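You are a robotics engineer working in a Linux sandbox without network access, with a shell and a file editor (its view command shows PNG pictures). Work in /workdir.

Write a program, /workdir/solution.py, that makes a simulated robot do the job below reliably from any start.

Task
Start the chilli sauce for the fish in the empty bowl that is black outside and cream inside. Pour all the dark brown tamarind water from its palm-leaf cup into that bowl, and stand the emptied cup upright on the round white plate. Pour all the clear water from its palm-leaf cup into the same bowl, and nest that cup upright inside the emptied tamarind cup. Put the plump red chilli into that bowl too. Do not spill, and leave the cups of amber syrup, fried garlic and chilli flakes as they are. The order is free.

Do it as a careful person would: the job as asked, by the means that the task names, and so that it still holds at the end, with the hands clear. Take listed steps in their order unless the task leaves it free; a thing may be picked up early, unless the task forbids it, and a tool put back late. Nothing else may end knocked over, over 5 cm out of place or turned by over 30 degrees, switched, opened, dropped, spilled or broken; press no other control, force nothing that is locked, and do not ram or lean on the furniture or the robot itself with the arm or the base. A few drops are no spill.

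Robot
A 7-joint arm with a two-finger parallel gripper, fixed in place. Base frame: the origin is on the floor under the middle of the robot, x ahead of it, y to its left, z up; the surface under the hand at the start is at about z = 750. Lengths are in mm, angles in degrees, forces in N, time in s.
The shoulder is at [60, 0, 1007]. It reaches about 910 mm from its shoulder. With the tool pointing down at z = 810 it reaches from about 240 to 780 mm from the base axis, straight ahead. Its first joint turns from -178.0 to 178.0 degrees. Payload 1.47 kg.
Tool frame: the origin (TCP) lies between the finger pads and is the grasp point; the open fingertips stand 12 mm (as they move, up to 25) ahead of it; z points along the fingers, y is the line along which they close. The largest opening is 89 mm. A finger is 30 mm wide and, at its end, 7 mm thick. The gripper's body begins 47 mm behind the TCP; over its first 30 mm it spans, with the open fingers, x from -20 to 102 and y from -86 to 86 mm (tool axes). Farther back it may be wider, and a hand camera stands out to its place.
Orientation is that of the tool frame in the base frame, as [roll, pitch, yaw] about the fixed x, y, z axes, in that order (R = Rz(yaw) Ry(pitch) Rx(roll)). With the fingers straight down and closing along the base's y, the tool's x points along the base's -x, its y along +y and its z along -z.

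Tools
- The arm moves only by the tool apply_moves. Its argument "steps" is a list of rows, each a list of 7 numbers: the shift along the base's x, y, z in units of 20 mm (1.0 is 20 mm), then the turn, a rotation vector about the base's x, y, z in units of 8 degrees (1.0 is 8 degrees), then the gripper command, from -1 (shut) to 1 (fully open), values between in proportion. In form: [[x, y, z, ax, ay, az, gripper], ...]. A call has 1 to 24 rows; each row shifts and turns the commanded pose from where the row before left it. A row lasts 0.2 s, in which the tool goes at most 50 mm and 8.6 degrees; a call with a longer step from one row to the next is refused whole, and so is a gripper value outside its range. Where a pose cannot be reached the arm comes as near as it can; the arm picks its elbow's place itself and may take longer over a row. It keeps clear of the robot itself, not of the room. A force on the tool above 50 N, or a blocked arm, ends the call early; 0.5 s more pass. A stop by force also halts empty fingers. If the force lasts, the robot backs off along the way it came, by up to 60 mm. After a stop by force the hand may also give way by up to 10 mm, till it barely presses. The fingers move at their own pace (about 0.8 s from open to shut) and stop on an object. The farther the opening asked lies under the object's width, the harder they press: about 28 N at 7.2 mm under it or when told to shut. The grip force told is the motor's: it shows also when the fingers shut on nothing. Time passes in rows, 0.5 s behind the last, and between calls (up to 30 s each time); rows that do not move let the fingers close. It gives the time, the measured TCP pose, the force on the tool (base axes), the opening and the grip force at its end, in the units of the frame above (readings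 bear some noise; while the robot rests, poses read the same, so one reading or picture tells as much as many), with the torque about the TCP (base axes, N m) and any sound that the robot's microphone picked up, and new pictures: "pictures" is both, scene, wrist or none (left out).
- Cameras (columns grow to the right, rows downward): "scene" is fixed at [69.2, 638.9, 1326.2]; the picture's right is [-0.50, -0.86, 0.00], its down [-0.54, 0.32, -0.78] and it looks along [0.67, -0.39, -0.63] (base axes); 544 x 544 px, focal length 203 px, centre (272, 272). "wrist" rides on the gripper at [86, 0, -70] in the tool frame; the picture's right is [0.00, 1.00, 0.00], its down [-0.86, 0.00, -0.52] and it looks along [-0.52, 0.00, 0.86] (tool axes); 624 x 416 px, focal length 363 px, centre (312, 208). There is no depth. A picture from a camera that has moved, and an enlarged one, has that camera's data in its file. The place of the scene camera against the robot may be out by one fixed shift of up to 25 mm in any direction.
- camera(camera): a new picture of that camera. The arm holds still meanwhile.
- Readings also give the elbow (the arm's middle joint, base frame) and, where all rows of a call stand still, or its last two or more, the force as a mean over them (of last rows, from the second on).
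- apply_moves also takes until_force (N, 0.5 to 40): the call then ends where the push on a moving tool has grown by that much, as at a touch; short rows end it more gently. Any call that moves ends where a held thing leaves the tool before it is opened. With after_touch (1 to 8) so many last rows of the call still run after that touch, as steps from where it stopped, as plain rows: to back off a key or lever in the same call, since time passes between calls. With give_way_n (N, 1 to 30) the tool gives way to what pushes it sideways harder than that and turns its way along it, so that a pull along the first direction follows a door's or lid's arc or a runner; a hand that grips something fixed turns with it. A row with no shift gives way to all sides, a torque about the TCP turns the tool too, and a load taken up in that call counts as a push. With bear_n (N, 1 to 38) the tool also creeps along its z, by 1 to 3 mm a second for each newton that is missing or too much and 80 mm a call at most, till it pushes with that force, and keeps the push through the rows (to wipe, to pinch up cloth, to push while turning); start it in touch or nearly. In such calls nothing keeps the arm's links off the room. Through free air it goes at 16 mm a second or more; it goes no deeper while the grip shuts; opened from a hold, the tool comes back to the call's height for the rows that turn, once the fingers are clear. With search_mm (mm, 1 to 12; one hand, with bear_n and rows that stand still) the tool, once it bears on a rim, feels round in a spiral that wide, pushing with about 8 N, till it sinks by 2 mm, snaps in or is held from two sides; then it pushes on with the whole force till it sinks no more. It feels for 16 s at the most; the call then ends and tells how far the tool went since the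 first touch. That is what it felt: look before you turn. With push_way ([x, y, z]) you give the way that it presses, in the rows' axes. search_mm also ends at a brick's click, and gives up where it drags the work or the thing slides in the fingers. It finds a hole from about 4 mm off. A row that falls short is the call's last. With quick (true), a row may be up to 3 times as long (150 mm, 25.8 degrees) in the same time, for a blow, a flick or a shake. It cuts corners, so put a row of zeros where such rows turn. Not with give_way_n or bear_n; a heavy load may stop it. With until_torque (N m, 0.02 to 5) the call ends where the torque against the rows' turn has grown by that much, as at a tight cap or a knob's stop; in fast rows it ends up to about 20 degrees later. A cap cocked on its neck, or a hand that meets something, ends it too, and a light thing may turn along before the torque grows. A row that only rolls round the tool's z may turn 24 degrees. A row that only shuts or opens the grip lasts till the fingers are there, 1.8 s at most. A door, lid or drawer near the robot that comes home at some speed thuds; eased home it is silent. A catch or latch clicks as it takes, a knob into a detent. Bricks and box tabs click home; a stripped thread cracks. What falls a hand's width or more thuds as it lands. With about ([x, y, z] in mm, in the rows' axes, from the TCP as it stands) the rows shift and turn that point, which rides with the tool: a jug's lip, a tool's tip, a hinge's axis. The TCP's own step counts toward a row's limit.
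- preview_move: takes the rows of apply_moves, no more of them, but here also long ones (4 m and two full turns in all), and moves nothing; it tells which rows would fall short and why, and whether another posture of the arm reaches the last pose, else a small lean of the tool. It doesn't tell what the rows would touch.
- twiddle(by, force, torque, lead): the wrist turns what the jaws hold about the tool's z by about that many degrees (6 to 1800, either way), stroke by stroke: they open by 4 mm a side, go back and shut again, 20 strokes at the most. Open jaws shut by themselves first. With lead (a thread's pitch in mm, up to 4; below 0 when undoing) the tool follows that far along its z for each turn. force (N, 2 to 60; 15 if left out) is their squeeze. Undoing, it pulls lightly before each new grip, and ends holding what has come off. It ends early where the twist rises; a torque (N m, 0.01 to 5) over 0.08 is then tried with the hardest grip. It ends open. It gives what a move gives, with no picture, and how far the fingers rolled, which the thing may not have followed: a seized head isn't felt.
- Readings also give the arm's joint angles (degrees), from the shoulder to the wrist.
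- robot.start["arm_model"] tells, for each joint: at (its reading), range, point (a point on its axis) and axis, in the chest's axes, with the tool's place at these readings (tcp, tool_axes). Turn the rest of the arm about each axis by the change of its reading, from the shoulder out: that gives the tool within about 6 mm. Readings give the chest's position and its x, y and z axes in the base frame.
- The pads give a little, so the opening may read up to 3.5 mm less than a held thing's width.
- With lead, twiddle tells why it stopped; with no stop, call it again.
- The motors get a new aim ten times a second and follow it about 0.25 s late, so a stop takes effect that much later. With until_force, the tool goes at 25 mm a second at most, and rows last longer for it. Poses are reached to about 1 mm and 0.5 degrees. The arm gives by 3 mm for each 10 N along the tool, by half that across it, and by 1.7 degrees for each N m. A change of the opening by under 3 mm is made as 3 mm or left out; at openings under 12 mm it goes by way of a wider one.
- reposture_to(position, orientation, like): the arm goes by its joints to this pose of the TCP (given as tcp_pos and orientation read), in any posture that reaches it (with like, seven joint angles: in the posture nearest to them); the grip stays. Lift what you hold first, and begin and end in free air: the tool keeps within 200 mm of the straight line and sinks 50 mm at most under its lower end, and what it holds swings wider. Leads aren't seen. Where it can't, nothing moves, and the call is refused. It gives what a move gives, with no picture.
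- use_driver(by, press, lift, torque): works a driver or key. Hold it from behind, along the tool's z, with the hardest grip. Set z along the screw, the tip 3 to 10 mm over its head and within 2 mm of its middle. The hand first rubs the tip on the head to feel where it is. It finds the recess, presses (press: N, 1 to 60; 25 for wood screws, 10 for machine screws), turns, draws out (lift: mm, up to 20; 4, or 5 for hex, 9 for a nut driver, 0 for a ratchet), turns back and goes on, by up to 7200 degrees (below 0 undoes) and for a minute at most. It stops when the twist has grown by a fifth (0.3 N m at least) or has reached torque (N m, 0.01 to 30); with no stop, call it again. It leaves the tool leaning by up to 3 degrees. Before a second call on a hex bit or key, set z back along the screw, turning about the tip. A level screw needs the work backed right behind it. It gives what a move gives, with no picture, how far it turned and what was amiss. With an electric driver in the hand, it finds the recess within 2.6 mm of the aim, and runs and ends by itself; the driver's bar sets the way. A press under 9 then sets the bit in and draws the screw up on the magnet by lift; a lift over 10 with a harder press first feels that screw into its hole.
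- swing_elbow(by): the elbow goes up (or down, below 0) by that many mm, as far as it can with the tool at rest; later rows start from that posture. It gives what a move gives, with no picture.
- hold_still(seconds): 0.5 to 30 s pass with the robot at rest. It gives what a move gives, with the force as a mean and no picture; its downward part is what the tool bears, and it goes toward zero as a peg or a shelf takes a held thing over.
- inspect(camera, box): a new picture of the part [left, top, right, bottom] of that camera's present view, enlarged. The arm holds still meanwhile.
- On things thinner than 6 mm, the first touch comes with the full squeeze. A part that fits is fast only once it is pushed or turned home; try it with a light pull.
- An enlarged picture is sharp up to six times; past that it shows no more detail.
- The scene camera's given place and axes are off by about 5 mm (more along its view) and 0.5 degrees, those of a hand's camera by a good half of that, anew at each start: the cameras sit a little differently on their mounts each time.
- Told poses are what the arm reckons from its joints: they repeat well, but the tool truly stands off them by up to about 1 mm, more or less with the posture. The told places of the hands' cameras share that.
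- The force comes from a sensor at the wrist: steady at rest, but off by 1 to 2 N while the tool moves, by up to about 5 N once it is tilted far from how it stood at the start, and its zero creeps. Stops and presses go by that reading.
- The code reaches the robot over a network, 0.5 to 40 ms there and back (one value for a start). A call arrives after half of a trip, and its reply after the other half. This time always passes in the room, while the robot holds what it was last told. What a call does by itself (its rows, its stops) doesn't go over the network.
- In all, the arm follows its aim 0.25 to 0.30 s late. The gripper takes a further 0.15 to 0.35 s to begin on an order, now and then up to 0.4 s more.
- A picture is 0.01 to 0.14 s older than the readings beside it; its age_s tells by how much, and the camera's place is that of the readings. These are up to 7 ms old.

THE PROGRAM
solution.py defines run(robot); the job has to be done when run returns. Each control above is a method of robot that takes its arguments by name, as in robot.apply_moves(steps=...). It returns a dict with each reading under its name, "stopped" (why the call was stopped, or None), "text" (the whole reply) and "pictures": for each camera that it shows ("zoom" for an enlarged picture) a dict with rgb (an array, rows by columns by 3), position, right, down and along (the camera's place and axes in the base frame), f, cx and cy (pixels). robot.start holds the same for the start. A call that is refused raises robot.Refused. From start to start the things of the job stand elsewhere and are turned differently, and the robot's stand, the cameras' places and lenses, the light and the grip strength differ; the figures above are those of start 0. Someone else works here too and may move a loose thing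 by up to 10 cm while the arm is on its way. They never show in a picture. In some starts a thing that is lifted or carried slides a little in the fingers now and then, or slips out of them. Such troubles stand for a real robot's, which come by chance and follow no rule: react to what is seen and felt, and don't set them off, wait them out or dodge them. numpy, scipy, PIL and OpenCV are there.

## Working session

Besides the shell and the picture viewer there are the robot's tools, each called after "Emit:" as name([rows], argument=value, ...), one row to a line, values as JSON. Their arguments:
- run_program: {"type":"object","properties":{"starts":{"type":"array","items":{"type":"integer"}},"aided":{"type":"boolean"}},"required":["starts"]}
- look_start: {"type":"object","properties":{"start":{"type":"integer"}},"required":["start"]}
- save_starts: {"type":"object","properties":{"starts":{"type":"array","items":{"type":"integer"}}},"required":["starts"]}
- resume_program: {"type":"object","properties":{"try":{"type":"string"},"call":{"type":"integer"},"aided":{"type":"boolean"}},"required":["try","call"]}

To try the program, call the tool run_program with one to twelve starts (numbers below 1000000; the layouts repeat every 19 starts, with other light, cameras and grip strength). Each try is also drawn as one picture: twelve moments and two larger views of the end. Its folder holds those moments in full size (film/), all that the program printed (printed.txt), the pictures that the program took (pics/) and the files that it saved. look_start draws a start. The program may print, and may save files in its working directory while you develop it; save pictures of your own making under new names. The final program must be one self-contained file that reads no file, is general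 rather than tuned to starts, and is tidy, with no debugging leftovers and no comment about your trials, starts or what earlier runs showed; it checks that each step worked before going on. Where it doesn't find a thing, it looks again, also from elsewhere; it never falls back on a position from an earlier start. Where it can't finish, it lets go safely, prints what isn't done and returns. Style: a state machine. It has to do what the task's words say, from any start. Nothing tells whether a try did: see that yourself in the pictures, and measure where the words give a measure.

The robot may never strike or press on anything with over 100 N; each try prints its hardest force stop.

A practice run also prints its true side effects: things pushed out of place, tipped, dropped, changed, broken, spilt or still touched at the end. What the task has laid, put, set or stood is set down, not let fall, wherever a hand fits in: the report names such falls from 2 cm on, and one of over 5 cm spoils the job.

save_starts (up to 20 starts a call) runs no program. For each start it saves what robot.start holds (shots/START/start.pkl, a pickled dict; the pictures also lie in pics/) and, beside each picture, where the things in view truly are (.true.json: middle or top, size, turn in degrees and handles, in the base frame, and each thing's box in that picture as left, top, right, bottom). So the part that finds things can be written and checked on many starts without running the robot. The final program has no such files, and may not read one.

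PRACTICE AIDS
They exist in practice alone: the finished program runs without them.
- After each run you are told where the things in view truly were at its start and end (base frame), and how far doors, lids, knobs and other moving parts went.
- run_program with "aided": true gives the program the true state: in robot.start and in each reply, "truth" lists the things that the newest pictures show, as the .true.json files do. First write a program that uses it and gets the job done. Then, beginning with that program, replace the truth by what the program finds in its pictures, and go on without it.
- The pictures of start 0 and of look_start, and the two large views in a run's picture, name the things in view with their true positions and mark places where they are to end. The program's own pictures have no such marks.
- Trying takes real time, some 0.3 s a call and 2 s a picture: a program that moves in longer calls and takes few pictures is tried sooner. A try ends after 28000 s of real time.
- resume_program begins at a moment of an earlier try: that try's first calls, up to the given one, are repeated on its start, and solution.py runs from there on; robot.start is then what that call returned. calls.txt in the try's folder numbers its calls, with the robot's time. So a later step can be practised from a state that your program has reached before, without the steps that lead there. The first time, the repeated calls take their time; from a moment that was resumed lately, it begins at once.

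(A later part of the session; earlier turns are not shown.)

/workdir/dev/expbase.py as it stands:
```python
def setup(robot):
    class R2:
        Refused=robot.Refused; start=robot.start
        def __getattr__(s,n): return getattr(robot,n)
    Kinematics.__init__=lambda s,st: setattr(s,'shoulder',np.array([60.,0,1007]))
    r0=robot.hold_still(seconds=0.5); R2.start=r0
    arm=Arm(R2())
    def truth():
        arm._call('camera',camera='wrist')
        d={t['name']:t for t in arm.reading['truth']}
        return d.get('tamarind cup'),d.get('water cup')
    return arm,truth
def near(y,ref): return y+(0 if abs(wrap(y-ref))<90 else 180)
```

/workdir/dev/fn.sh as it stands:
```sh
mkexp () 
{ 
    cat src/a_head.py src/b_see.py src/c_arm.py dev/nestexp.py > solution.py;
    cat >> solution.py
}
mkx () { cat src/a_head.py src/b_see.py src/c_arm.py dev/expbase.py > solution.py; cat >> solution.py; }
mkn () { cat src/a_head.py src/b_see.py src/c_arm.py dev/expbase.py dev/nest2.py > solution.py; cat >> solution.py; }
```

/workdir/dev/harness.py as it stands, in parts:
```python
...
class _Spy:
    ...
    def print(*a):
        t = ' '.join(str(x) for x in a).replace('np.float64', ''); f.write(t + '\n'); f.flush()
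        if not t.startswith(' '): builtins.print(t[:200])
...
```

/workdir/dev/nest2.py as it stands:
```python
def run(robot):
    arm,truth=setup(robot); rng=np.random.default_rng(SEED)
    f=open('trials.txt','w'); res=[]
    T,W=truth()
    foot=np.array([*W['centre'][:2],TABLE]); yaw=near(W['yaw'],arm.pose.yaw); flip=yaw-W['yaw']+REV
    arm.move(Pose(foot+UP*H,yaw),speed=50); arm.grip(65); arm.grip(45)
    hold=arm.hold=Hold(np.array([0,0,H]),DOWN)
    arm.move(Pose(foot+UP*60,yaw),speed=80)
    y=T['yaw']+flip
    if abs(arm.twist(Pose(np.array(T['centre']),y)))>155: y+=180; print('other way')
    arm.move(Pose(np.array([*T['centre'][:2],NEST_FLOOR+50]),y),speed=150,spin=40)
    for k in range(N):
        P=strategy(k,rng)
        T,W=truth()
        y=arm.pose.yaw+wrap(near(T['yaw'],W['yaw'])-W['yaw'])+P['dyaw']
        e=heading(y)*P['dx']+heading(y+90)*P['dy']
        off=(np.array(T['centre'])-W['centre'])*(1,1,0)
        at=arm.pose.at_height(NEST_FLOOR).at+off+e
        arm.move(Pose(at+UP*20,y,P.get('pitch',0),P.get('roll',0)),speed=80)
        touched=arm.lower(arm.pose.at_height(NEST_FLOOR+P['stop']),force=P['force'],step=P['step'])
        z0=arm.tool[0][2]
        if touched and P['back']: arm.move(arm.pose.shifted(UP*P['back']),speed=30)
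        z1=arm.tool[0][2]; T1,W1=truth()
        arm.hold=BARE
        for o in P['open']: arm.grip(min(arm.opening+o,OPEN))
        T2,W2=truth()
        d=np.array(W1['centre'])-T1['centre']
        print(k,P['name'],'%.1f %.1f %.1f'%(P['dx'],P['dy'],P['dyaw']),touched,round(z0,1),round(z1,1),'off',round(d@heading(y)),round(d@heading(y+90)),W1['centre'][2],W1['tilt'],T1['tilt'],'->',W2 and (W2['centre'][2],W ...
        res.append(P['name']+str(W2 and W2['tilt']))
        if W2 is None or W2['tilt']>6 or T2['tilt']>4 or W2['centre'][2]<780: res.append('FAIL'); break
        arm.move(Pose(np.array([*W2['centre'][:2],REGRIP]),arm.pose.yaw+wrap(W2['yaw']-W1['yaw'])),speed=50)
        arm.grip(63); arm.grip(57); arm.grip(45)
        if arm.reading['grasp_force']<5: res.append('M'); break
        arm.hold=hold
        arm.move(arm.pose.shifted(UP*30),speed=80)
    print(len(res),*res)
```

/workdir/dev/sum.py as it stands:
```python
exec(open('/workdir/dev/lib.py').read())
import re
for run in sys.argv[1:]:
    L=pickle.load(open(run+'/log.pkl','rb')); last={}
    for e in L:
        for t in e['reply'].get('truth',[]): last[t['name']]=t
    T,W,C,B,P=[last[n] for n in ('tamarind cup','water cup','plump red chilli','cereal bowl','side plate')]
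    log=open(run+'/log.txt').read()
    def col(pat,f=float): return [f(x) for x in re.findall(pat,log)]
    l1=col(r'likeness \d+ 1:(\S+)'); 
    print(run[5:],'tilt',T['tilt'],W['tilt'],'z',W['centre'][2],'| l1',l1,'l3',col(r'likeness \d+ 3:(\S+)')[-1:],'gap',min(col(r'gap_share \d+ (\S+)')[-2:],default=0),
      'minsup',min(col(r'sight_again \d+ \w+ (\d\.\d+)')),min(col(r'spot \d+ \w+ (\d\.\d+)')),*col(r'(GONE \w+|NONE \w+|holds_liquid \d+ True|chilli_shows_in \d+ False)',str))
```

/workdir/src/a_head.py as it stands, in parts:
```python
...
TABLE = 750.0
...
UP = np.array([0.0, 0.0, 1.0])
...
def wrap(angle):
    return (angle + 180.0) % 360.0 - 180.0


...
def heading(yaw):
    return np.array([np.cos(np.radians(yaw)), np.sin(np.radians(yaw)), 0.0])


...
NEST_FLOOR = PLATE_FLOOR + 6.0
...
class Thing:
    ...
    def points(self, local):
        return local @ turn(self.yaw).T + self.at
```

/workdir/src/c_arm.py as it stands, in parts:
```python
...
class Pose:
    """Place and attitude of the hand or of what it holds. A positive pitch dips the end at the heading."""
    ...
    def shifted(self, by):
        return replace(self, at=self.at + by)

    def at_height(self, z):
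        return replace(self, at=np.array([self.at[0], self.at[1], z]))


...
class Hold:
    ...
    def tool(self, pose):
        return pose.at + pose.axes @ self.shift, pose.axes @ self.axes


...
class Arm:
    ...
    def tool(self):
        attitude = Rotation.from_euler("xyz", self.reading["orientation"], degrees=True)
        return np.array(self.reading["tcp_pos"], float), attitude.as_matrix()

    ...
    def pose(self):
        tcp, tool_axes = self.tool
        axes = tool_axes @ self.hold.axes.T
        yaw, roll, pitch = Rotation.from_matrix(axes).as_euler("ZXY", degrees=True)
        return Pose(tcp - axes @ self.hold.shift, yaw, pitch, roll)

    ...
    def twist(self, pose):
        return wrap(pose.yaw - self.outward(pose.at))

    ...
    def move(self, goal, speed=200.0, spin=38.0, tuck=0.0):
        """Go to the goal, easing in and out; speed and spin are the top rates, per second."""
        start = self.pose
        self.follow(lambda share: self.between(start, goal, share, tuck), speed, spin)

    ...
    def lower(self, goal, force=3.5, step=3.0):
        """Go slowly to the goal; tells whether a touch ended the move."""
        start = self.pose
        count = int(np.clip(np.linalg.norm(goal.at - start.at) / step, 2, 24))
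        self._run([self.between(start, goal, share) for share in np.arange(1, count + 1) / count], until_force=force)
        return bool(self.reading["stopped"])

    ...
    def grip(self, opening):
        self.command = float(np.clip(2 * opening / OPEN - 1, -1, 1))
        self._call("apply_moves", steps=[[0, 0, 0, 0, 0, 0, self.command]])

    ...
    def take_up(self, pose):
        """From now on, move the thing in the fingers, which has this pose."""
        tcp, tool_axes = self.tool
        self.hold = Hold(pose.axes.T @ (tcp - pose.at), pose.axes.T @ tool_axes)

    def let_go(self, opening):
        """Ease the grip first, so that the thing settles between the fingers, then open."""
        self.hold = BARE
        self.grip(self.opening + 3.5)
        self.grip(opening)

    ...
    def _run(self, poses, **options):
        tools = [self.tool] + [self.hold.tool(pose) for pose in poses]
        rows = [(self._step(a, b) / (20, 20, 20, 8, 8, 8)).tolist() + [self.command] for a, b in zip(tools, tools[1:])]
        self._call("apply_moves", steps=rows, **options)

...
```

Emit:
run_program(starts=[200,201,202,203,204,205,206,207,208,209,210,211], aided=true)

```text
start 200: the program ran to its end; ended at 213 s after 141 calls; force stops 0; side effects: water cup tipped; picture: runs/025_start200/film.png
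truly, at the start (base frame, mm): tamarind cup middle [683.0, 312.0, 772.0], turned -104.0 degrees; cereal bowl middle [480.0, 220.0, 784.0], turned -58.0 degrees; side plate middle [378.0, 468.0, 760.0], turned 159.0 degrees; water cup middle [668.0, 181.0, 774.0], turned -53.0 degrees; plump red chilli middle [393.0, -82.0, 759.0], turned -31.0 degrees
truly, at the end (base frame, mm): tamarind cup middle [383.0, 465.0, 778.0], turned -32.0 degrees; cereal bowl middle [480.0, 220.0, 784.0], turned -58.0 degrees; side plate middle [378.0, 468.0, 760.0], turned 159.0 degrees; water cup middle [385.0, 466.0, 795.0], turned -38.0 degrees; plump red chilli middle [484.0, 220.0, 772.0], turned 35.0 degrees; palm syrup cup middle [712.0, 4.0, 770.0], turned -110.0 degrees
Not done: the water cup was not seen to come to rest upright.

start 201: the program ran to its end; ended at 211 s after 137 calls; force stops 0; side effects: none; picture: runs/025_start201/film.png
truly, at the start (base frame, mm): tamarind cup middle [622.0, 344.0, 772.0], turned -124.0 degrees; cereal bowl middle [345.0, 179.0, 784.0], turned -176.0 degrees; side plate middle [473.0, 538.0, 760.0], turned 92.0 degrees; water cup middle [597.0, 61.0, 774.0], turned 86.0 degrees; plump red chilli middle [346.0, -114.0, 759.0], turned 15.0 degrees
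truly, at the end (base frame, mm): tamarind cup middle [472.0, 535.0, 778.0], turned -35.0 degrees; cereal bowl middle [345.0, 179.0, 784.0], turned -176.0 degrees; side plate middle [473.0, 538.0, 760.0], turned 92.0 degrees; water cup middle [471.0, 536.0, 786.0], turned -35.0 degrees; plump red chilli middle [350.0, 176.0, 771.0], turned 41.0 degrees; palm syrup cup middle [712.0, 54.0, 770.0], turned -110.0 degrees

start 202: the program ran to its end; ended at 222 s after 141 calls; force stops 0; side effects: none; picture: runs/025_start202/film.png
truly, at the start (base frame, mm): tamarind cup middle [683.0, 362.0, 772.0], turned -104.0 degrees; cereal bowl middle [475.0, 123.0, 784.0], turned 169.0 degrees; side plate middle [467.0, 421.0, 760.0], turned -146.0 degrees; water cup middle [675.0, 228.0, 774.0], turned 116.0 degrees; plump red chilli middle [455.0, -258.0, 759.0], turned 130.0 degrees
truly, at the end (base frame, mm): tamarind cup middle [465.0, 421.0, 778.0], turned -43.0 degrees; cereal bowl middle [473.0, 123.0, 784.0], turned 168.0 degrees; side plate middle [467.0, 421.0, 760.0], turned -146.0 degrees; water cup middle [464.0, 422.0, 786.0], turned -42.0 degrees; plump red chilli middle [471.0, 120.0, 772.0], turned -164.0 degrees; palm syrup cup middle [712.0, 54.0, 770.0], turned -110.0 degrees

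start 203: the program ran to its end; ended at 211 s after 144 calls; force stops 0; side effects: none; picture: runs/025_start203/film.png
truly, at the start (base frame, mm): tamarind cup middle [512.0, 340.0, 772.0], turned -90.0 degrees; cereal bowl middle [433.0, 134.0, 784.0], turned -91.0 degrees; side plate middle [306.0, 334.0, 760.0], turned 86.0 degrees; water cup middle [549.0, -58.0, 774.0], turned -105.0 degrees; plump red chilli middle [392.0, -138.0, 759.0], turned 166.0 degrees
truly, at the end (base frame, mm): tamarind cup middle [308.0, 332.0, 778.0], turned -37.0 degrees; cereal bowl middle [433.0, 134.0, 784.0], turned -91.0 degrees; side plate middle [306.0, 334.0, 760.0], turned 86.0 degrees; water cup middle [308.0, 333.0, 786.0], turned -36.0 degrees; plump red chilli middle [431.0, 131.0, 771.0], turned -163.0 degrees; garlic cup middle [626.0, 370.0, 770.0], turned 28.0 degrees; palm syrup cup middle [662.0, -46.0, 770.0], turned -110.0 degrees; small banana leaf middle [772.0, 255.0, 771.0], its own corners [[715.0, 347.0, 775.0], [714.0, 170.0, 774.0], [828.0, 165.0, 770.0], [838.0, 341.0, 770.0]], 100% lying open

start 204: the program ran to its end; ended at 251 s after 163 calls; force stops 0; side effects: spilled 6 ml or g; something was spilt; picture: runs/025_start204/film.png
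truly, at the start (base frame, mm): tamarind cup middle [597.0, 355.0, 772.0], turned 175.0 degrees; cereal bowl middle [378.0, 112.0, 784.0], turned -16.0 degrees; side plate middle [376.0, 445.0, 760.0], turned -143.0 degrees; water cup middle [573.0, 226.0, 774.0], turned -66.0 degrees; plump red chilli middle [590.0, -156.0, 759.0], turned 123.0 degrees
truly, at the end (base frame, mm): tamarind cup middle [376.0, 440.0, 778.0], turned -33.0 degrees; cereal bowl middle [375.0, 111.0, 784.0], turned -18.0 degrees; side plate middle [376.0, 445.0, 760.0], turned -143.0 degrees; water cup middle [375.0, 441.0, 786.0], turned -33.0 degrees; plump red chilli middle [373.0, 109.0, 771.0], turned -168.0 degrees; palm syrup cup middle [662.0, 54.0, 770.0], turned -110.0 degrees
pick: the thing slipped out of the fingers

start 205: the program ran to its end; ended at 233 s after 150 calls; force stops 0; side effects: none; picture: runs/025_start205/film.png
truly, at the start (base frame, mm): tamarind cup middle [633.0, 312.0, 772.0], turned -104.0 degrees; cereal bowl middle [479.0, 3.0, 784.0], turned 106.0 degrees; side plate middle [311.0, 399.0, 760.0], turned 117.0 degrees; water cup middle [496.0, 272.0, 774.0], turned -84.0 degrees; plump red chilli middle [314.0, -289.0, 759.0], turned -107.0 degrees
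truly, at the end (base frame, mm): tamarind cup middle [312.0, 397.0, 778.0], turned -31.0 degrees; cereal bowl middle [479.0, 3.0, 784.0], turned 106.0 degrees; side plate middle [311.0, 399.0, 760.0], turned 117.0 degrees; water cup middle [311.0, 397.0, 786.0], turned -30.0 degrees; plump red chilli middle [482.0, -1.0, 771.0], turned 3.0 degrees; palm syrup cup middle [662.0, 4.0, 770.0], turned -110.0 degrees

start 206: the program ran to its end; ended at 220 s after 142 calls; force stops 0; side effects: none; picture: runs/025_start206/film.png
truly, at the start (base frame, mm): tamarind cup middle [459.0, 210.0, 772.0], turned -173.0 degrees; cereal bowl middle [449.0, 13.0, 784.0], turned 94.0 degrees; side plate middle [492.0, 531.0, 760.0], turned 98.0 degrees; water cup middle [608.0, 141.0, 774.0], turned -175.0 degrees; plump red chilli middle [554.0, -182.0, 759.0], turned -130.0 degrees; cap middle [687.0, 521.0, 1034.0], turned -90.0 degrees
truly, at the end (base frame, mm): tamarind cup middle [488.0, 529.0, 778.0], turned -37.0 degrees; cereal bowl middle [447.0, 14.0, 784.0], turned 95.0 degrees; side plate middle [492.0, 531.0, 760.0], turned 98.0 degrees; water cup middle [488.0, 529.0, 786.0], turned -37.0 degrees; plump red chilli middle [445.0, 14.0, 771.0], turned -180.0 degrees; cap middle [687.0, 521.0, 1034.0], turned -90.0 degrees; garlic cup middle [676.0, 370.0, 770.0], turned 28.0 degrees; palm syrup cup middle [712.0, -46.0, 770.0], turned -110.0 degrees

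start 207: the program ran to its end; ended at 223 s after 145 calls; force stops 0; side effects: none; picture: runs/025_start207/film.png
truly, at the start (base frame, mm): tamarind cup middle [575.0, 254.0, 772.0], turned -170.0 degrees; cereal bowl middle [441.0, -83.0, 784.0], turned 102.0 degrees; side plate middle [396.0, 482.0, 760.0], turned -112.0 degrees; water cup middle [621.0, 146.0, 774.0], turned 172.0 degrees; plump red chilli middle [278.0, -183.0, 759.0], turned -49.0 degrees
truly, at the end (base frame, mm): tamarind cup middle [399.0, 480.0, 778.0], turned -38.0 degrees; cereal bowl middle [441.0, -83.0, 784.0], turned 102.0 degrees; side plate middle [396.0, 482.0, 760.0], turned -112.0 degrees; water cup middle [398.0, 480.0, 786.0], turned -37.0 degrees; plump red chilli middle [443.0, -85.0, 771.0], turned -5.0 degrees; cap middle [637.0, 521.0, 1034.0], turned -90.0 degrees; garlic cup middle [626.0, 370.0, 770.0], turned 28.0 degrees; palm syrup cup middle [662.0, -46.0, 770.0], turned -110.0 degrees; small banana leaf middle [772.0, 255.0, 771.0], its own corners [[715.0, 347.0, 775.0], [714.0, 170.0, 774.0], [828.0, 165.0, 770.0], [838.0, 341.0, 770.0]], 100% lying open

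start 208: the program ran to its end; ended at 212 s after 138 calls; force stops 0; side effects: none; picture: runs/025_start208/film.png
truly, at the start (base frame, mm): tamarind cup middle [501.0, 391.0, 772.0], turned 87.0 degrees; cereal bowl middle [366.0, 140.0, 784.0], turned -21.0 degrees; side plate middle [317.0, 390.0, 760.0], turned -117.0 degrees; water cup middle [593.0, 201.0, 774.0], turned -35.0 degrees; plump red chilli middle [393.0, -260.0, 759.0], turned -113.0 degrees
truly, at the end (base frame, mm): tamarind cup middle [319.0, 391.0, 778.0], turned 145.0 degrees; cereal bowl middle [366.0, 140.0, 784.0], turned -21.0 degrees; side plate middle [317.0, 390.0, 760.0], turned -117.0 degrees; water cup middle [319.0, 391.0, 786.0], turned 148.0 degrees; plump red chilli middle [369.0, 139.0, 772.0], turned 28.0 degrees; palm syrup cup middle [662.0, 54.0, 770.0], turned -110.0 degrees

start 209: the program ran to its end; ended at 226 s after 149 calls; force stops 0; side effects: none; picture: runs/025_start209/film.png
truly, at the start (base frame, mm): tamarind cup middle [606.0, 247.0, 772.0], turned -175.0 degrees; cereal bowl middle [331.0, 125.0, 784.0], turned 173.0 degrees; side plate middle [304.0, 355.0, 760.0], turned 108.0 degrees; water cup middle [625.0, 127.0, 774.0], turned -103.0 degrees; plump red chilli middle [558.0, -192.0, 759.0], turned -154.0 degrees; cap middle [637.0, 521.0, 1034.0], turned -90.0 degrees
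truly, at the end (base frame, mm): tamarind cup middle [307.0, 361.0, 778.0], turned -39.0 degrees; cereal bowl middle [331.0, 125.0, 784.0], turned 174.0 degrees; side plate middle [304.0, 355.0, 760.0], turned 108.0 degrees; water cup middle [306.0, 362.0, 786.0], turned -42.0 degrees; plump red chilli middle [328.0, 123.0, 771.0], turned -156.0 degrees; cap middle [637.0, 521.0, 1034.0], turned -90.0 degrees; garlic cup middle [626.0, 370.0, 770.0], turned 28.0 degrees; palm syrup cup middle [662.0, -46.0, 770.0], turned -110.0 degrees; small banana leaf middle [772.0, 255.0, 771.0], its own corners [[715.0, 347.0, 775.0], [714.0, 170.0, 774.0], [828.0, 165.0, 770.0], [838.0, 341.0, 770.0]], 100% lying open

start 210: the program ran to its end; ended at 234 s after 158 calls; force stops 0; side effects: none; picture: runs/025_start210/film.png
truly, at the start (base frame, mm): tamarind cup middle [620.0, 214.0, 772.0], turned 5.0 degrees; cereal bowl middle [321.0, -62.0, 784.0], turned -139.0 degrees; side plate middle [405.0, 219.0, 760.0], turned 116.0 degrees; water cup middle [542.0, 16.0, 774.0], turned 175.0 degrees; plump red chilli middle [592.0, -196.0, 759.0], turned -4.0 degrees
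truly, at the end (base frame, mm): tamarind cup middle [405.0, 220.0, 778.0], turned 123.0 degrees; cereal bowl middle [321.0, -62.0, 784.0], turned -139.0 degrees; side plate middle [405.0, 219.0, 760.0], turned 116.0 degrees; water cup middle [405.0, 220.0, 786.0], turned 122.0 degrees; plump red chilli middle [324.0, -65.0, 772.0], turned -5.0 degrees; garlic cup middle [626.0, 370.0, 770.0], turned 28.0 degrees; palm syrup cup middle [662.0, -46.0, 770.0], turned -110.0 degrees; small banana leaf middle [772.0, 255.0, 771.0], its own corners [[715.0, 347.0, 775.0], [714.0, 170.0, 774.0], [828.0, 165.0, 770.0], [838.0, 341.0, 770.0]], 100% lying open
pick: the thing slipped out of the fingers

start 211: the program ran to its end; ended at 220 s after 140 calls; force stops 0; side effects: none; picture: runs/025_start211/film.png
truly, at the start (base frame, mm): tamarind cup middle [574.0, 274.0, 772.0], turned 153.0 degrees; cereal bowl middle [327.0, 159.0, 784.0], turned 151.0 degrees; side plate middle [309.0, 516.0, 760.0], turned 42.0 degrees; water cup middle [522.0, 136.0, 774.0], turned -27.0 degrees; plump red chilli middle [558.0, -259.0, 759.0], turned -98.0 degrees; cap middle [637.0, 571.0, 1034.0], turned -90.0 degrees
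truly, at the end (base frame, mm): tamarind cup middle [307.0, 517.0, 778.0], turned -25.0 degrees; cereal bowl middle [327.0, 159.0, 784.0], turned 151.0 degrees; side plate middle [309.0, 516.0, 760.0], turned 42.0 degrees; water cup middle [307.0, 517.0, 786.0], turned -25.0 degrees; plump red chilli middle [329.0, 159.0, 771.0], turned 36.0 degrees; palm syrup cup middle [662.0, 4.0, 770.0], turned -110.0 degrees; cap middle [637.0, 571.0, 1034.0], turned -90.0 degrees
```

```bash
cd /workdir && python3 dev/sum.py runs/025_* 2>/dev/null; python3 dev/dist.py runs/025_start200 runs/025_start204 runs/025_start210 2>/dev/null | cut -c1-150; cat dev/lg.py; for s in 204 210; do grep -B3 -A1 "slipped" runs/025_start$s/log.txt | cut -c1-80; done; tail -14 runs/025_start200/log.txt | cut -c1-70
```

```text
025_start200 tilt 0 42 z 795.0 | l1 [0.72, 0.72] l3 [0.07] gap 0.67 minsup 0.93 0.87
025_start201 tilt 0 0 z 786.0 | l1 [0.53, 0.55] l3 [0.95] gap 0.51 minsup 0.9 0.9
025_start202 tilt 0 0 z 786.0 | l1 [0.61, 0.61] l3 [0.93] gap 0.62 minsup 0.89 0.89
025_start203 tilt 0 0 z 786.0 | l1 [0.46, 0.46] l3 [0.92] gap 0.54 minsup 0.89 0.88 GONE chilli
025_start204 tilt 0 0 z 786.0 | l1 [0.69, 0.71] l3 [0.96] gap 0.61 minsup 0.9 0.91
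025_start205 tilt 0 0 z 786.0 | l1 [0.56, 0.55] l3 [0.91] gap 0.51 minsup 0.89 0.9 GONE chilli
025_start206 tilt 0 1 z 786.0 | l1 [0.56, 0.56] l3 [0.94] gap 0.6 minsup 0.9 0.89
025_start207 tilt 0 1 z 786.0 | l1 [0.6, 0.6] l3 [0.92] gap 0.54 minsup 0.89 0.9
025_start208 tilt 0 1 z 786.0 | l1 [0.73, 0.73] l3 [0.95] gap 0.44 minsup 0.88 0.93
025_start209 tilt 0 2 z 786.0 | l1 [0.55, 0.56] l3 [0.65] gap 0.47 minsup 0.91 0.89 GONE chilli
025_start210 tilt 0 0 z 786.0 | l1 [0.65, 0.64] l3 [0.94] gap 0.51 minsup 0.88 0.9
025_start211 tilt 0 0 z 786.0 | l1 [0.66, 0.68] l3 [0.96] gap 0.44 minsup 0.9 0.89
runs/025_start200
  moved 11..14 pick plump re [393. -82. 759.] -> [343. -56. 759.] yaw -31.0->-31.0 tilt 0
  slide 59 pour tamar [-0.  0. -2.] tilt 4 w 63.6
runs/025_start204
  slide 25 lay_chilli plump [ 1. -1.  0.] tilt 9 w 19.8
  slide 79 stand tamar [ 1. -1. -1.] tilt 7 w 63.1
  slide 105 pour water [-0.  0. -2.] tilt 5 w 58.5
  slide 114 park water [ 1.  1. -2.] tilt 13 w 57.4
  slide 120 park water [-0.  0. -3.] tilt 6 w 55.5
  moved 129..131 pick water cu [457. 272. 774.] -> [407. 254. 774.] yaw 37.0->36.0 tilt 0
runs/025_start210
  slide 105 pour water [-0. -0. -0.] tilt 4 w 58.4
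import pickle,sys,numpy as np
L=pickle.load(open(sys.argv[1]+'/log.pkl','rb')); a,b=int(sys.argv[2]),int(sys.argv[3])
for e in L:
    if a<=e['n']<=b:
        r=e['reply']; tr=''
        if len(sys.argv)>4: tr=[(t['name'][:5],t['centre'],t['yaw'],t['tilt']) for t in r.get('truth',[]) if any(k in t['name'] for k in sys.argv[4:])] if e['name']=='camera' else ''
        print(e['n'],e['state'],e['name'][:6],r.get('clock'),r.get('tcp_pos'),r.get('orientation'),r.get('width'),r.get('grasp_force'),r.get('contact_force'),(r['stopped'] or '')[:20],tr)
  spot 39 tamarind 0.95 1.00
  sight_again 41 tamarind 0.95 1.00 0.3
  # 46 STOPPED stopped in row 7: the held thing left the tool; the commanded pos
pick: the thing slipped out of the fingers
 > check tamarind call 49 t 74.8 J [47.9, 41.5, -21.3, 77.0, 15.8, 64.5, 29.3]
  spot 40 tamarind 0.94 1.00
  sight_again 42 tamarind 0.94 1.00 0.2
  # 47 STOPPED stopped in row 6: the held thing left the tool; the commanded pos
pick: the thing slipped out of the fingers
 > check tamarind call 50 t 73.5 J [41.9, 32.8, -26.0, 92.3, 16.2, 58.7, 6.4]
  sight_again 122 tamarind 0.98 0.42 0.7
  likeness 124 1:0.72
  likeness 126 1:0.72
  likeness 131 3:0.07
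  spot 135 plate 0.99 1.00
  gap_share 135 0.67 sup 0.89
 > choose water call 135 t 204.0 J [52.6, -4.2, 3.0, 134.3, 0.0, 24.9,
 > check None call 135 t 204.0 J [52.6, -4.2, 3.0, 134.3, 0.0, 24.9, -
  spot 137 bowl 0.99 1.00
  chilli_shows_in 137 True
  spot 139 plate 0.99 1.00
  gap_share 139 0.67 sup 0.89
 > retire None call 139 t 209.0 J [49.7, -4.4, 6.1, 134.6, 0.5, 24.6, 
Not done: the water cup was not seen to come to rest upright.
```

```bash
cd /workdir && python3 dev/lg.py runs/025_start204 42 58 tamar | cut -c1-190; python3 dev/lg.py runs/025_start210 44 57 tamar | cut -c1-190 | grep -E "^(4[4-9]|5. .* camera)"; python3 dev/lg.py runs/025_start200 125 131 tamar water | cut -c1-230; python3 - <<'EOF'
import pickle
L=pickle.load(open('/workdir/runs/025_start204/log.pkl','rb'))
print(L[45]['reply']['text'][:700])
EOF
```

```text
42 pick apply_ 66.0 [598.0, 354.2, 779.2] [-179.8, 0.3, -4.6] 88.9 0.2 [-0.1, -0.2, 0.0]  
43 pick apply_ 67.4 [597.9, 354.0, 778.9] [-179.8, 0.3, -4.6] 69.9 0.1 [-0.2, -0.1, -0.1]  
44 pick apply_ 68.8 [597.9, 353.9, 780.2] [-179.8, 0.2, -4.6] 63.8 27.9 [-1.0, -0.6, 2.1]  
45 pick camera None None None None None None  [('tamar', [597.0, 354.0, 772.0], 175.0, 0)]
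46 pick apply_ 70.8 [598.1, 353.3, 850.0] [-179.9, 0.3, -4.6] 50.2 0.1 [-0.3, -0.1, -0.3] stopped in row 7: th 
47 pick apply_ 72.1 [598.1, 353.3, 850.1] [-179.8, 0.3, -4.6] 46.7 0.1 [-0.3, -0.2, 0.0]  
48 pick apply_ 73.4 [598.1, 353.3, 850.1] [-179.8, 0.3, -4.6] 42.9 0.0 [-0.4, -0.1, -0.1]  
49 pick apply_ 74.8 [597.8, 353.2, 866.0] [-179.8, 0.2, -4.7] 42.9 0.1 [-0.3, 0.1, -0.2]  
50 check apply_ 77.6 [388.1, 114.0, 926.7] [180.0, -0.5, 19.5] 42.9 0.1 [-0.6, -0.2, 0.0]  
51 check camera None None None None None None  [('tamar', [594.0, 338.0, 772.0], 171.0, 0)]
52 check apply_ 80.2 [346.9, 406.4, 951.1] [180.0, -24.6, 54.6] 42.9 0.0 [-0.1, 0.0, -0.2]  
53 check camera None None None None None None  [('tamar', [594.0, 338.0, 772.0], 171.0, 0)]
54 pick apply_ 82.0 [347.0, 406.0, 951.1] [180.0, -24.6, 54.5] 88.9 0.0 [0.0, -0.2, -0.3]  
55 pick apply_ 84.3 [558.6, 326.4, 910.0] [-180.0, -25.3, 33.2] 88.9 0.1 [0.1, -0.2, -0.4]  
56 pick camera None None None None None None  [('tamar', [594.0, 338.0, 772.0], 171.0, 0)]
57 pick apply_ 87.6 [594.7, 336.4, 842.0] [-179.9, -0.1, -9.0] 88.9 0.0 [-0.1, -0.1, 0.0]  
58 pick apply_ 89.0 [594.0, 337.5, 834.2] [-179.9, -0.1, -9.0] 88.9 0.1 [-0.3, -0.1, -0.1]  
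44 pick apply_ 66.2 [618.5, 214.7, 779.0] [-179.9, 0.1, 4.7] 69.6 0.1 [-0.2, 0.0, -0.2]  
45 pick apply_ 67.5 [618.5, 214.7, 779.3] [-179.9, 0.1, 4.7] 64.0 23.2 [-0.3, -0.1, 0.6]  
46 pick camera None None None None None None  [('tamar', [620.0, 215.0, 772.0], 5.0, 0)]
47 pick apply_ 69.1 [617.9, 215.1, 831.2] [-179.9, 0.0, 4.7] 49.6 0.1 [-0.4, 0.2, -0.1] stopped in row 6: th 
48 pick apply_ 70.4 [617.8, 215.0, 831.0] [-179.9, 0.1, 4.7] 46.4 0.0 [-0.3, 0.3, -0.1]  
49 pick apply_ 71.7 [617.9, 215.0, 831.0] [-179.9, 0.1, 4.7] 42.4 0.1 [-0.3, 0.3, -0.1]  
52 check camera None None None None None None  [('tamar', [619.0, 211.0, 772.0], 3.0, 0)]
54 check camera None None None None None None  [('tamar', [619.0, 211.0, 772.0], 3.0, 0)]
57 pick camera None None None None None None  [('tamar', [619.0, 211.0, 772.0], 3.0, 0)]
125 nest apply_ 193.2 [378.3, 468.7, 816.5] [179.9, 0.1, -33.5] 59.3 27.9 [-0.3, 0.1, -0.2]  
126 nest camera None None None None None None  [('tamar', [379.0, 471.0, 778.0], -33.0, 0), ('water', [381.0, 467.0, 795.0], -33.0, 0)]
127 nest apply_ 194.7 [378.9, 469.5, 809.6] [180.0, 0.1, -33.5] 59.3 28.1 [-0.3, -0.4, 1.4] stopped in row 4: th 
128 nest camera None None None None None None  [('tamar', [382.0, 468.0, 779.0], -29.0, 2), ('water', [381.0, 468.0, 788.0], -33.0, 1)]
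129 nest apply_ 195.9 [378.8, 469.5, 809.4] [180.0, 0.1, -33.5] 62.8 0.2 [-0.2, 0.0, -0.1]  
130 nest apply_ 197.3 [378.8, 469.5, 809.4] [180.0, 0.1, -33.5] 79.6 0.0 [-0.2, -0.1, -0.1]  
131 nest camera None None None None None None  [('tamar', [383.0, 465.0, 778.0], -32.0, 0), ('water', [385.0, 466.0, 795.0], -38.0, 42)]
clock: 70.8
tcp_pos: [598.1, 353.3, 850.0]
orientation: [-179.9, 0.3, -4.6]
contact_force: [-0.3, -0.1, -0.3]
ft_torque: [0.02, -0.04, 0.01]
width: 50.2
grasp_force: 0.1
joint angles: [47.9, 42.7, -21.1, 77.8, 16.3, 62.6, 29.0]
elbow: [231.0, 161.1, 1189.0]
joints allow a turn about the tool's z of: [160.0, -230.0]
chest position: [0.1, -0.1, 1007.0]
chest axes: [[1.0, 0.0, 0.0], [0.0, 1.0, 0.0], [0.0, 0.0, 1.0]]
stopped in row 7: the held thing left the tool; the commanded pose is now the measured one
```

```bash
cd /workdir && . dev/fn.sh; mkx <<'EOF'
def run(robot):
    arm,truth=setup(robot)
    T,W=truth()
    y=T['yaw']
    if abs(arm.twist(Pose(np.array(T['centre']),y)))>100: y+=180
    at=np.array([*T['centre'][:2],865.])
    arm.move(Pose(at,y))
    for z in (826,818):
        arm.grip(12)
        t=arm.lower(Pose(at,y).at_height(z),force=2.0,step=2.0)
        T,W=truth(); print(z,t,arm.tool[0][2],T['tilt'],W and W['tilt'],end=' | ')
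        if not t:
            for w in (20,26,32,38,44,50):
                arm.grip(w); T,W=truth(); print(w,T['tilt'],W and W['tilt'],end=' | ')
        arm.move(Pose(at,y),speed=60); T,W=truth(); print('up',T['tilt'],W and (W['centre'],W['tilt']))
        if not W or W['tilt']<8: break
EOF
```

```text
(no output)
```

Emit:
resume_program(try="025_start200", call=139, aided=true)

```text
start 200: the program ran to its end; ended at 228 s after 13 calls; force stops 0; side effects: water cup tipped; picture: runs/026_start200/film.png
truly, at the start (base frame, mm): tamarind cup middle [683.0, 312.0, 772.0], turned -104.0 degrees; cereal bowl middle [480.0, 220.0, 784.0], turned -58.0 degrees; side plate middle [378.0, 468.0, 760.0], turned 159.0 degrees; water cup middle [668.0, 181.0, 774.0], turned -53.0 degrees; plump red chilli middle [393.0, -82.0, 759.0], turned -31.0 degrees
truly, at the end (base frame, mm): tamarind cup middle [383.0, 465.0, 778.0], turned -33.0 degrees; cereal bowl middle [480.0, 220.0, 784.0], turned -58.0 degrees; side plate middle [378.0, 468.0, 760.0], turned 159.0 degrees; water cup middle [384.0, 466.0, 794.0], turned -36.0 degrees; plump red chilli middle [484.0, 220.0, 772.0], turned 35.0 degrees; fish sauce bottle middle [687.0, 571.0, 895.0], turned -90.0 degrees; cap middle [687.0, 571.0, 1034.0], turned -90.0 degrees
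826 True 834.7 0 39 | up 0 ([384.0, 466.0, 794.0], 40)
818 True 834.5 0 40 | up 0 ([384.0, 466.0, 794.0], 40)
```

Emit:
resume_program(try="012_start9", call=137, aided=true)

```text
start 9: the program ran to its end; ended at 225 s after 13 calls; force stops 0; side effects: water cup tipped; picture: runs/027_start9/film.png
truly, at the start (base frame, mm): tamarind cup middle [655.0, 228.0, 772.0], turned -20.0 degrees; cereal bowl middle [473.0, -12.0, 784.0], turned -148.0 degrees; side plate middle [382.0, 294.0, 760.0], turned -132.0 degrees; water cup middle [630.0, 112.0, 774.0], turned -104.0 degrees; plump red chilli middle [420.0, -189.0, 759.0], turned -58.0 degrees
truly, at the end (base frame, mm): tamarind cup middle [384.0, 294.0, 778.0], turned 134.0 degrees; cereal bowl middle [473.0, -12.0, 784.0], turned -148.0 degrees; side plate middle [382.0, 294.0, 760.0], turned -132.0 degrees; water cup middle [384.0, 293.0, 794.0], turned 138.0 degrees; garlic cup middle [676.0, 370.0, 770.0], turned 28.0 degrees; fish sauce bottle middle [687.0, 521.0, 895.0], turned -90.0 degrees; cap middle [687.0, 521.0, 1034.0], turned -90.0 degrees
826 True 836.1 0 42 | up 0 ([384.0, 292.0, 795.0], 42)
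818 True 835.0 0 40 | up 0 ([384.0, 293.0, 794.0], 40)
```

```bash
cd /workdir && . dev/fn.sh; mkx <<'EOF'
def run(robot):
    arm,truth=setup(robot)
    T,W=truth()
    y=T['yaw']
    if abs(arm.twist(Pose(np.array(T['centre']),y)))>100: y+=180
    at=np.array([*T['centre'][:2],865.])
    arm.move(Pose(at,y)); arm.grip(12)
    for z,w in ((838,22),(830,30),(822,36),(814,42),(812,48)):
        t=arm.lower(Pose(at,y).at_height(z),force=2.0,step=2.0)
        arm.grip(w); T,W=truth(); print(z,w,t,arm.tool[0][2],T['tilt'],W and W['tilt'],end=' | ')
    arm.grip(30);T,W=truth(); print(T['tilt'],W and W['tilt'],end=' | ')
    arm.move(Pose(at,y),speed=60); T,W=truth(); print('up',T['tilt'],W and (W['centre'],W['tilt']))
EOF
```

```text
(no output)
```

Emit:
resume_program(try="025_start200", call=139, aided=true)

```text
start 200: the program ran to its end; ended at 232 s after 23 calls; force stops 0; side effects: water cup tipped; picture: runs/028_start200/film.png
truly, at the start (base frame, mm): tamarind cup middle [683.0, 312.0, 772.0], turned -104.0 degrees; cereal bowl middle [480.0, 220.0, 784.0], turned -58.0 degrees; side plate middle [378.0, 468.0, 760.0], turned 159.0 degrees; water cup middle [668.0, 181.0, 774.0], turned -53.0 degrees; plump red chilli middle [393.0, -82.0, 759.0], turned -31.0 degrees
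truly, at the end (base frame, mm): tamarind cup middle [385.0, 465.0, 778.0], turned -29.0 degrees; cereal bowl middle [480.0, 220.0, 784.0], turned -58.0 degrees; side plate middle [378.0, 468.0, 760.0], turned 159.0 degrees; water cup middle [385.0, 466.0, 794.0], turned -32.0 degrees; plump red chilli middle [484.0, 220.0, 772.0], turned 35.0 degrees; fish sauce bottle middle [687.0, 571.0, 895.0], turned -90.0 degrees; cap middle [687.0, 571.0, 1034.0], turned -90.0 degrees
838 22 False 837.3 0 41 | 830 30 True 835.5 4 36 | 822 36 True 834.2 7 33 | 814 42 True 833.2 10 30 | 812 48 True 832.4 12 27 | 5 35 | up 0 ([385.0, 466.0, 794.0], 40)
```

Emit:
resume_program(try="012_start9", call=137, aided=true)

```text
start 9: the program ran to its end; ended at 230 s after 23 calls; force stops 0; side effects: none; picture: runs/029_start9/film.png
truly, at the start (base frame, mm): tamarind cup middle [655.0, 228.0, 772.0], turned -20.0 degrees; cereal bowl middle [473.0, -12.0, 784.0], turned -148.0 degrees; side plate middle [382.0, 294.0, 760.0], turned -132.0 degrees; water cup middle [630.0, 112.0, 774.0], turned -104.0 degrees; plump red chilli middle [420.0, -189.0, 759.0], turned -58.0 degrees
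truly, at the end (base frame, mm): tamarind cup middle [384.0, 293.0, 778.0], turned 131.0 degrees; cereal bowl middle [473.0, -12.0, 784.0], turned -148.0 degrees; side plate middle [382.0, 294.0, 760.0], turned -132.0 degrees; water cup middle [384.0, 292.0, 795.0], turned 137.0 degrees; garlic cup middle [676.0, 370.0, 770.0], turned 28.0 degrees; fish sauce bottle middle [687.0, 521.0, 895.0], turned -90.0 degrees; cap middle [687.0, 521.0, 1034.0], turned -90.0 degrees
838 22 False 838.1 0 39 | 830 30 True 834.6 4 32 | 822 36 True 834.0 7 29 | 814 42 True 833.1 10 27 | 812 48 True 831.8 13 23 | 4 32 | up 0 ([384.0, 292.0, 795.0], 35)
```

```bash
cd /workdir && cat > dev/nest3.py <<'EOF'
def run(robot):
    arm,truth=setup(robot); rng=np.random.default_rng(SEED)
    f=open('trials.txt','w'); res={}
    T,W=truth()
    foot=np.array([*W['centre'][:2],TABLE]); yaw=near(W['yaw'],arm.pose.yaw); flip=yaw-W['yaw']
    arm.move(Pose(foot+UP*46,yaw),speed=50); arm.grip(65); arm.grip(45)
    arm.take_up(Pose(arm.pose.at_height(TABLE).at,yaw)); hold=arm.hold
    arm.move(Pose(foot+UP*60,yaw),speed=80)
    y=T['yaw']+flip
    if abs(arm.twist(Pose(np.array(T['centre']),y)))>155: y+=180; print('other way')
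    arm.move(Pose(np.array([*T['centre'][:2],NEST_FLOOR+50]),y),speed=150,spin=40)
    for k in range(N):
        name,fn=MODES[k%len(MODES)]
        if k%len(MODES)==0: dx,dy,dyaw=rng.normal(0,SIG,3)
        T,W=truth()
        y=arm.pose.yaw+wrap(near(T['yaw'],W['yaw'])-W['yaw'])+dyaw
        off=(np.array(T['centre'])-W['centre'])*(1,1,0)
        seat=Pose(arm.pose.at_height(NEST_FLOOR).at+off+heading(y)*dx+heading(y+90)*dy,y)
        arm.move(seat.shifted(UP*22),speed=80)
        arm.lower(seat.shifted(UP*8),force=2.5)
        fn(arm,seat)
        z=arm.pose.at[2]-NEST_FLOOR; T1,W1=truth(); d=np.array(W1['centre'])-T1['centre']
        print(k,name,'%.1f %.1f %.1f'%(dx,dy,dyaw),'z %.1f'%z,'off',round(d@heading(y)),round(d@heading(y+90)),wrap(W1['yaw']-T1['yaw']),W1['centre'][2],W1['tilt'],T1['tilt'],file=f,flush=True)
        res.setdefault(name,[]).append('%.1f'%z+('/%d,%d'%(W1['tilt'],T1['tilt']) if T1['tilt'] or W1['tilt']>1 else ''))
        arm.move(arm.pose.shifted(UP*30),speed=80)
        T,W=truth()
        if W['tilt']>1:
            home=Pose(foot,yaw); arm.move(arm.pose.shifted(UP*25)); back=arm.pose
            arm.move(home.shifted(UP*60)); arm.move(home.shifted(UP*10)); arm.lower(home.shifted(UP*-4),force=2.5); arm.let_go(80)
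            T,W=truth(); arm.move(Pose(np.array([*W['centre'][:2],796.]),near(W['yaw'],yaw)),speed=50); arm.grip(65); arm.grip(45)
            arm.take_up(Pose(arm.pose.at_height(TABLE).at,arm.pose.yaw)); arm.move(arm.pose.shifted(UP*60)); arm.move(back)
    for n,v in res.items(): print(n,*v)
def plain(arm,seat): arm.lower(seat.shifted(UP*-4),force=2.5)
def spiral(h0,h1,r0,turns,yaw0=0,per=8):
    def fn(arm,seat):
        n=int(turns*per); poses=[]
        for i in range(n):
            s=1-(i+1)/n; r=r0*s*min(1,(i+1)/2)
            poses.append(replace(seat.shifted(UP*(h1+(h0-h1)*s)+heading(360*i/per)*r),yaw=seat.yaw+yaw0*s*np.sin(2*np.pi*i/5)))
        arm._run(poses,until_force=4.0)
        plain(arm,seat)
    return fn
EOF
cat >> dev/fn.sh <<'EOF'
mk3 () { cat src/a_head.py src/b_see.py src/c_arm.py dev/expbase.py dev/nest3.py > solution.py; cat >> solution.py; }
EOF
. dev/fn.sh; mk3 <<'EOF'
SEED=1; N=45; SIG=2.5
MODES=[('plain',plain),('s3',spiral(3,3,5,3)),('s5-1',spiral(5,1,6,3))]
EOF
```

```text
(no output)
```

Emit:
resume_program(try="012_start15", call=114, aided=true)

```text
start 15: the program ran to its end; ended at 750 s after 430 calls; force stops 0; side effects: water cup is still touched; picture: runs/030_start15/film.png
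truly, at the start (base frame, mm): tamarind cup middle [633.0, 312.0, 772.0], turned -104.0 degrees; cereal bowl middle [479.0, 3.0, 784.0], turned 106.0 degrees; side plate middle [311.0, 399.0, 760.0], turned 117.0 degrees; water cup middle [496.0, 272.0, 774.0], turned -84.0 degrees; plump red chilli middle [314.0, -289.0, 759.0], turned -107.0 degrees
truly, at the end (base frame, mm): tamarind cup middle [313.0, 453.0, 778.0], turned 176.0 degrees; cereal bowl middle [479.0, 3.0, 784.0], turned 106.0 degrees; side plate middle [311.0, 402.0, 760.0], turned 119.0 degrees; water cup middle [314.0, 453.0, 817.0], turned 167.0 degrees; garlic cup middle [625.0, 420.0, 770.0], turned 28.0 degrees; fish sauce bottle middle [637.0, 571.0, 895.0], turned -90.0 degrees; cap middle [637.0, 571.0, 1034.0], turned -90.0 degrees
plain -0.7 -0.6 -0.8 0.0 -0.6 0.9/3,0 -0.8 -0.9 5.9/1,12 -0.5 1.1/2,0 1.1 -0.9 -0.7 0.2
s3 -0.1 -0.3 -0.3 -0.3 -0.3 -0.1 0.0 -0.3 -0.2 0.1 -0.1 -0.2 -0.3 -0.3 -0.4
s5-1 -0.3 -0.2 0.0 -0.1 -0.2 0.0 0.0 -0.2 -0.6/2,0 0.0 -0.5 -0.4/3,0 -0.3 -0.2 0.1
```

```bash
cd /workdir && awk '{print $2,$3,$4,$5,$7,"off",$9,$10,$11,$12,$13,$14}' runs/030_start15/trials.txt | grep -v s5 | paste - - 
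```

```text
plain 0.9 2.1 0.8 -0.7 off -1 -1 1.0 786.0 0 0	s3 0.9 2.1 0.8 -0.1 off 0 0 -10.0 787.0 0 0
plain -3.3 2.3 1.1 -0.6 off -1 1 3.0 786.0 0 0	s3 -3.3 2.3 1.1 -0.3 off -1 0 -8.0 787.0 0 0
plain -1.3 1.5 0.9 -0.8 off 0 0 0.0 786.0 0 0	s3 -1.3 1.5 0.9 -0.3 off 0 0 -9.0 787.0 1 0
plain 0.7 0.1 1.4 0.0 off 0 -1 2.0 787.0 0 0	s3 0.7 0.1 1.4 -0.3 off -1 -1 -9.0 787.0 1 0
plain -1.8 -0.4 -1.2 -0.6 off -1 0 -2.0 786.0 0 0	s3 -1.8 -0.4 -1.2 -0.3 off -1 0 -9.0 787.0 0 0
plain 1.5 0.1 -0.7 0.9 off -2 0 -1.0 788.0 3 0	s3 1.5 0.1 -0.7 -0.1 off -1 -1 -9.0 787.0 1 0
plain -2.0 -0.6 0.0 -0.8 off 0 0 1.0 786.0 0 0	s3 -2.0 -0.6 0.0 0.0 off 0 0 -9.0 787.0 0 0
plain -0.7 3.2 2.5 -0.9 off 0 0 1.0 786.0 1 0	s3 -0.7 3.2 2.5 -0.3 off 0 0 -6.0 786.0 1 0
plain -6.8 -4.7 -0.4 5.9 off -3 -1 -1.0 793.0 1 12	s3 -6.8 -4.7 -0.4 -0.2 off -1 -1 -9.0 787.0 1 0
plain -1.1 0.5 0.5 -0.5 off -1 -1 1.0 786.0 0 0	s3 -1.1 0.5 0.5 0.1 off 0 0 -10.0 787.0 0 0
plain 5.3 -2.8 -0.9 1.1 off -2 1 0.0 787.0 2 0	s3 5.3 -2.8 -0.9 -0.1 off -1 1 -8.0 787.0 0 0
plain 5.1 1.6 1.7 1.1 off 0 0 0.0 788.0 1 0	s3 5.1 1.6 1.7 -0.2 off -1 1 -8.0 786.0 0 0
plain -1.3 -4.1 0.4 -0.9 off -1 -1 1.0 786.0 0 0	s3 -1.3 -4.1 0.4 -0.3 off -1 -1 -10.0 787.0 0 0
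plain 0.3 -3.1 -1.7 -0.7 off -1 0 -2.0 786.0 1 0	s3 0.3 -3.1 -1.7 -0.3 off 0 0 -6.0 786.0 1 0
plain -0.2 -2.4 -0.2 0.2 off -1 -1 -1.0 787.0 0 0	s3 -0.2 -2.4 -0.2 -0.4 off -1 0 -4.0 786.0 1 0
```

```bash
cd /workdir && cat >> dev/nest3.py <<'EOF'
def pattern(h,pts):
    def fn(arm,seat):
        arm._run([replace(seat,at=seat.points(np.array([x,y,h]))) for x,y in pts],until_force=4.0)
        plain(arm,seat)
    return fn
def eight(r0,turns,per=8): 
    n=turns*per; return [(r0*(1-(i+1)/n)*np.sin(2*np.pi*(i+1)/per),0.8*r0*(1-(i+1)/n)*np.sin(4*np.pi*(i+1)/per)) for i in range(n)]
def cross(amps): return [(0,0)]+[p for a in amps for p in ((a,0),(-a,0),(0,0),(0,.8*a),(0,-.8*a),(0,0))]
def cross2(ax,ay): return [(0,0)]+[(s*a,0) for a in ax for s in (1,-1)]+[(0,0)]+[(0,s*a) for a in ay for s in (1,-1)]+[(0,0)]
EOF
sed -i "s/res.setdefault(name,\[\]).append('%.1f'%z+/res.setdefault(name,[]).append('%.1f(%d)'%(z,wrap(W1['yaw']-T1['yaw']))+/" dev/nest3.py
. dev/fn.sh; mk3 <<'EOF'
SEED=1; N=45; SIG=2.5
MODES=[('eight',pattern(3,eight(5,3))),('cross',pattern(3,cross((5,3.5,2)))),('cross2',pattern(3,cross2((6,4.5,3,2),(4,3,2,1.2))))]
EOF
```

```text
(no output)
```

Emit:
resume_program(try="012_start15", call=114, aided=true)

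```text
start 15: the program crashed; ended at 694 s after 376 calls; force stops 0; side effects: none; picture: runs/031_start15/film.png
truly, at the start (base frame, mm): tamarind cup middle [633.0, 312.0, 772.0], turned -104.0 degrees; cereal bowl middle [479.0, 3.0, 784.0], turned 106.0 degrees; side plate middle [311.0, 399.0, 760.0], turned 117.0 degrees; water cup middle [496.0, 272.0, 774.0], turned -84.0 degrees; plump red chilli middle [314.0, -289.0, 759.0], turned -107.0 degrees
truly, at the end (base frame, mm): tamarind cup middle [321.0, 360.0, 778.0], turned -43.0 degrees; side plate middle [311.0, 399.0, 760.0], turned 117.0 degrees; water cup middle [321.0, 360.0, 786.0], turned -43.0 degrees; garlic cup middle [625.0, 420.0, 770.0], turned 28.0 degrees; fish sauce bottle middle [637.0, 571.0, 895.0], turned -90.0 degrees; cap middle [637.0, 571.0, 1034.0], turned -90.0 degrees
Traceback (most recent call last):
  File "solution.py", line 788, in run
    arm.move(arm.pose.shifted(UP*30),speed=80)
    ~~~~~~~~^^^^^^^^^^^^^^^^^^^^^^^^^^^^^^^^^^
  File "solution.py", line 651, in move
    self.follow(lambda share: self.between(start, goal, share, tuck), speed, spin)
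    ~~~~~~~~~~~^^^^^^^^^^^^^^^^^^^^^^^^^^^^^^^^^^^^^^^^^^^^^^^^^^^^^^^^^^^^^^^^^^^
  File "solution.py", line 663, in follow
    self._run([path((part + share) / parts) for share in np.cumsum(rates) / rates.sum()])
    ~~~~~~~~~^^^^^^^^^^^^^^^^^^^^^^^^^^^^^^^^^^^^^^^^^^^^^^^^^^^^^^^^^^^^^^^^^^^^^^^^^^^^
  File "solution.py", line 729, in _run
    self._call("apply_moves", steps=rows, **options)
    ~~~~~~~~~~^^^^^^^^^^^^^^^^^^^^^^^^^^^^^^^^^^^^^^
  File "solution.py", line 738, in _call
    self._regain_grip()
    ~~~~~~~~~~~~~~~~~^^
  File "solution.py", line 748, in _regain_grip
    raise Dropped("the thing slipped out of the fingers")
<run_path>.Dropped: the thing slipped out of the fingers
```

```bash
cd /workdir && awk '{a[$2]=a[$2]" "$7"("$11+0","$13","$14")"} END{for(k in a) print k,a[k]}' runs/031_start15/trials.txt; tail -3 runs/031_start15/trials.txt
```

```text
cross  -0.9(0,0,0) -1.0(0,1,0) -1.0(0,0,0) -0.8(2,0,0) -1.2(0,0,0) -1.0(-1,0,0) -0.9(1,1,0) -1.0(-1,0,0) -0.9(-1,1,0) -0.9(-1,1,0) -0.8(0,1,0) -0.9(0,1,0) -0.8(-1,1,0) -0.6(-2,3,0)
eight  -0.5(2,0,0) -1.1(0,0,0) -1.1(0,0,0) -0.7(2,0,0) -0.8(1,0,0) -1.0(-1,0,0) -0.7(2,0,0) -0.8(0,1,0) -0.8(-2,1,0) -0.6(4,1,0) -0.9(3,1,0) -0.8(1,1,0) -0.7(3,1,0) -0.3(5,1,0) -0.6(1,0,0)
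cross2  -0.8(3,0,0) -0.9(0,0,0) -1.1(0,0,0) -0.9(0,0,0) -0.8(0,1,0) -0.9(-1,0,0) -0.9(0,1,0) -0.7(5,1,0) -0.5(-5,1,0) -1.0(1,1,0) -0.9(-1,2,0) -0.5(5,1,0) -1.0(0,1,0) -0.1(-3,0,0)
40 cross 0.3 -3.1 -1.7 z -0.6 off -1 0 -2.0 786.0 3 0
41 cross2 0.3 -3.1 -1.7 z -0.1 off 0 0 -3.0 786.0 0 0
42 eight -0.2 -2.4 -0.2 z -0.6 off 0 0 1.0 786.0 0 0
```

```bash
cd /workdir && python3 - <<'EOF'
s=open('dev/nest2.py').read()
s=s.replace("""        touched=arm.lower(""","""        seat=arm.pose.at_height(NEST_FLOOR); arm.lower(seat.shifted(UP*8),force=2.5)
        pts=[(0,0)]+[p for a in (5,3.5,2) for p in ((a,0),(-a,0),(0,0),(0,.8*a),(0,-.8*a),(0,0))]
        arm._run([replace(seat,at=seat.points(np.array([x,y_,3.0]))) for x,y_ in pts],until_force=4.0)
        touched=arm.lower(""")
s=s.replace("""        arm.hold=hold
""","""        arm.take_up(Pose(arm.pose.at_height(761.7).at,arm.pose.yaw))
""").replace("arm.grip(63); arm.grip(57); arm.grip(45)","arm.grip(63); arm.grip(45)")
open('dev/nest2.py','w').write(s)
EOF
. dev/fn.sh; mkn <<'EOF'
SEED=2; N=40; H=46; REV=0; REGRIP=807.6
def strategy(k,rng):
    return dict(name='',dx=rng.normal(0,2.5),dy=rng.normal(0,2.5),dyaw=rng.normal(0,2.0),stop=-4,force=2.5,step=3.0,back=0,open=(3.5,8))
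EOF
```

```text
(no output)
```

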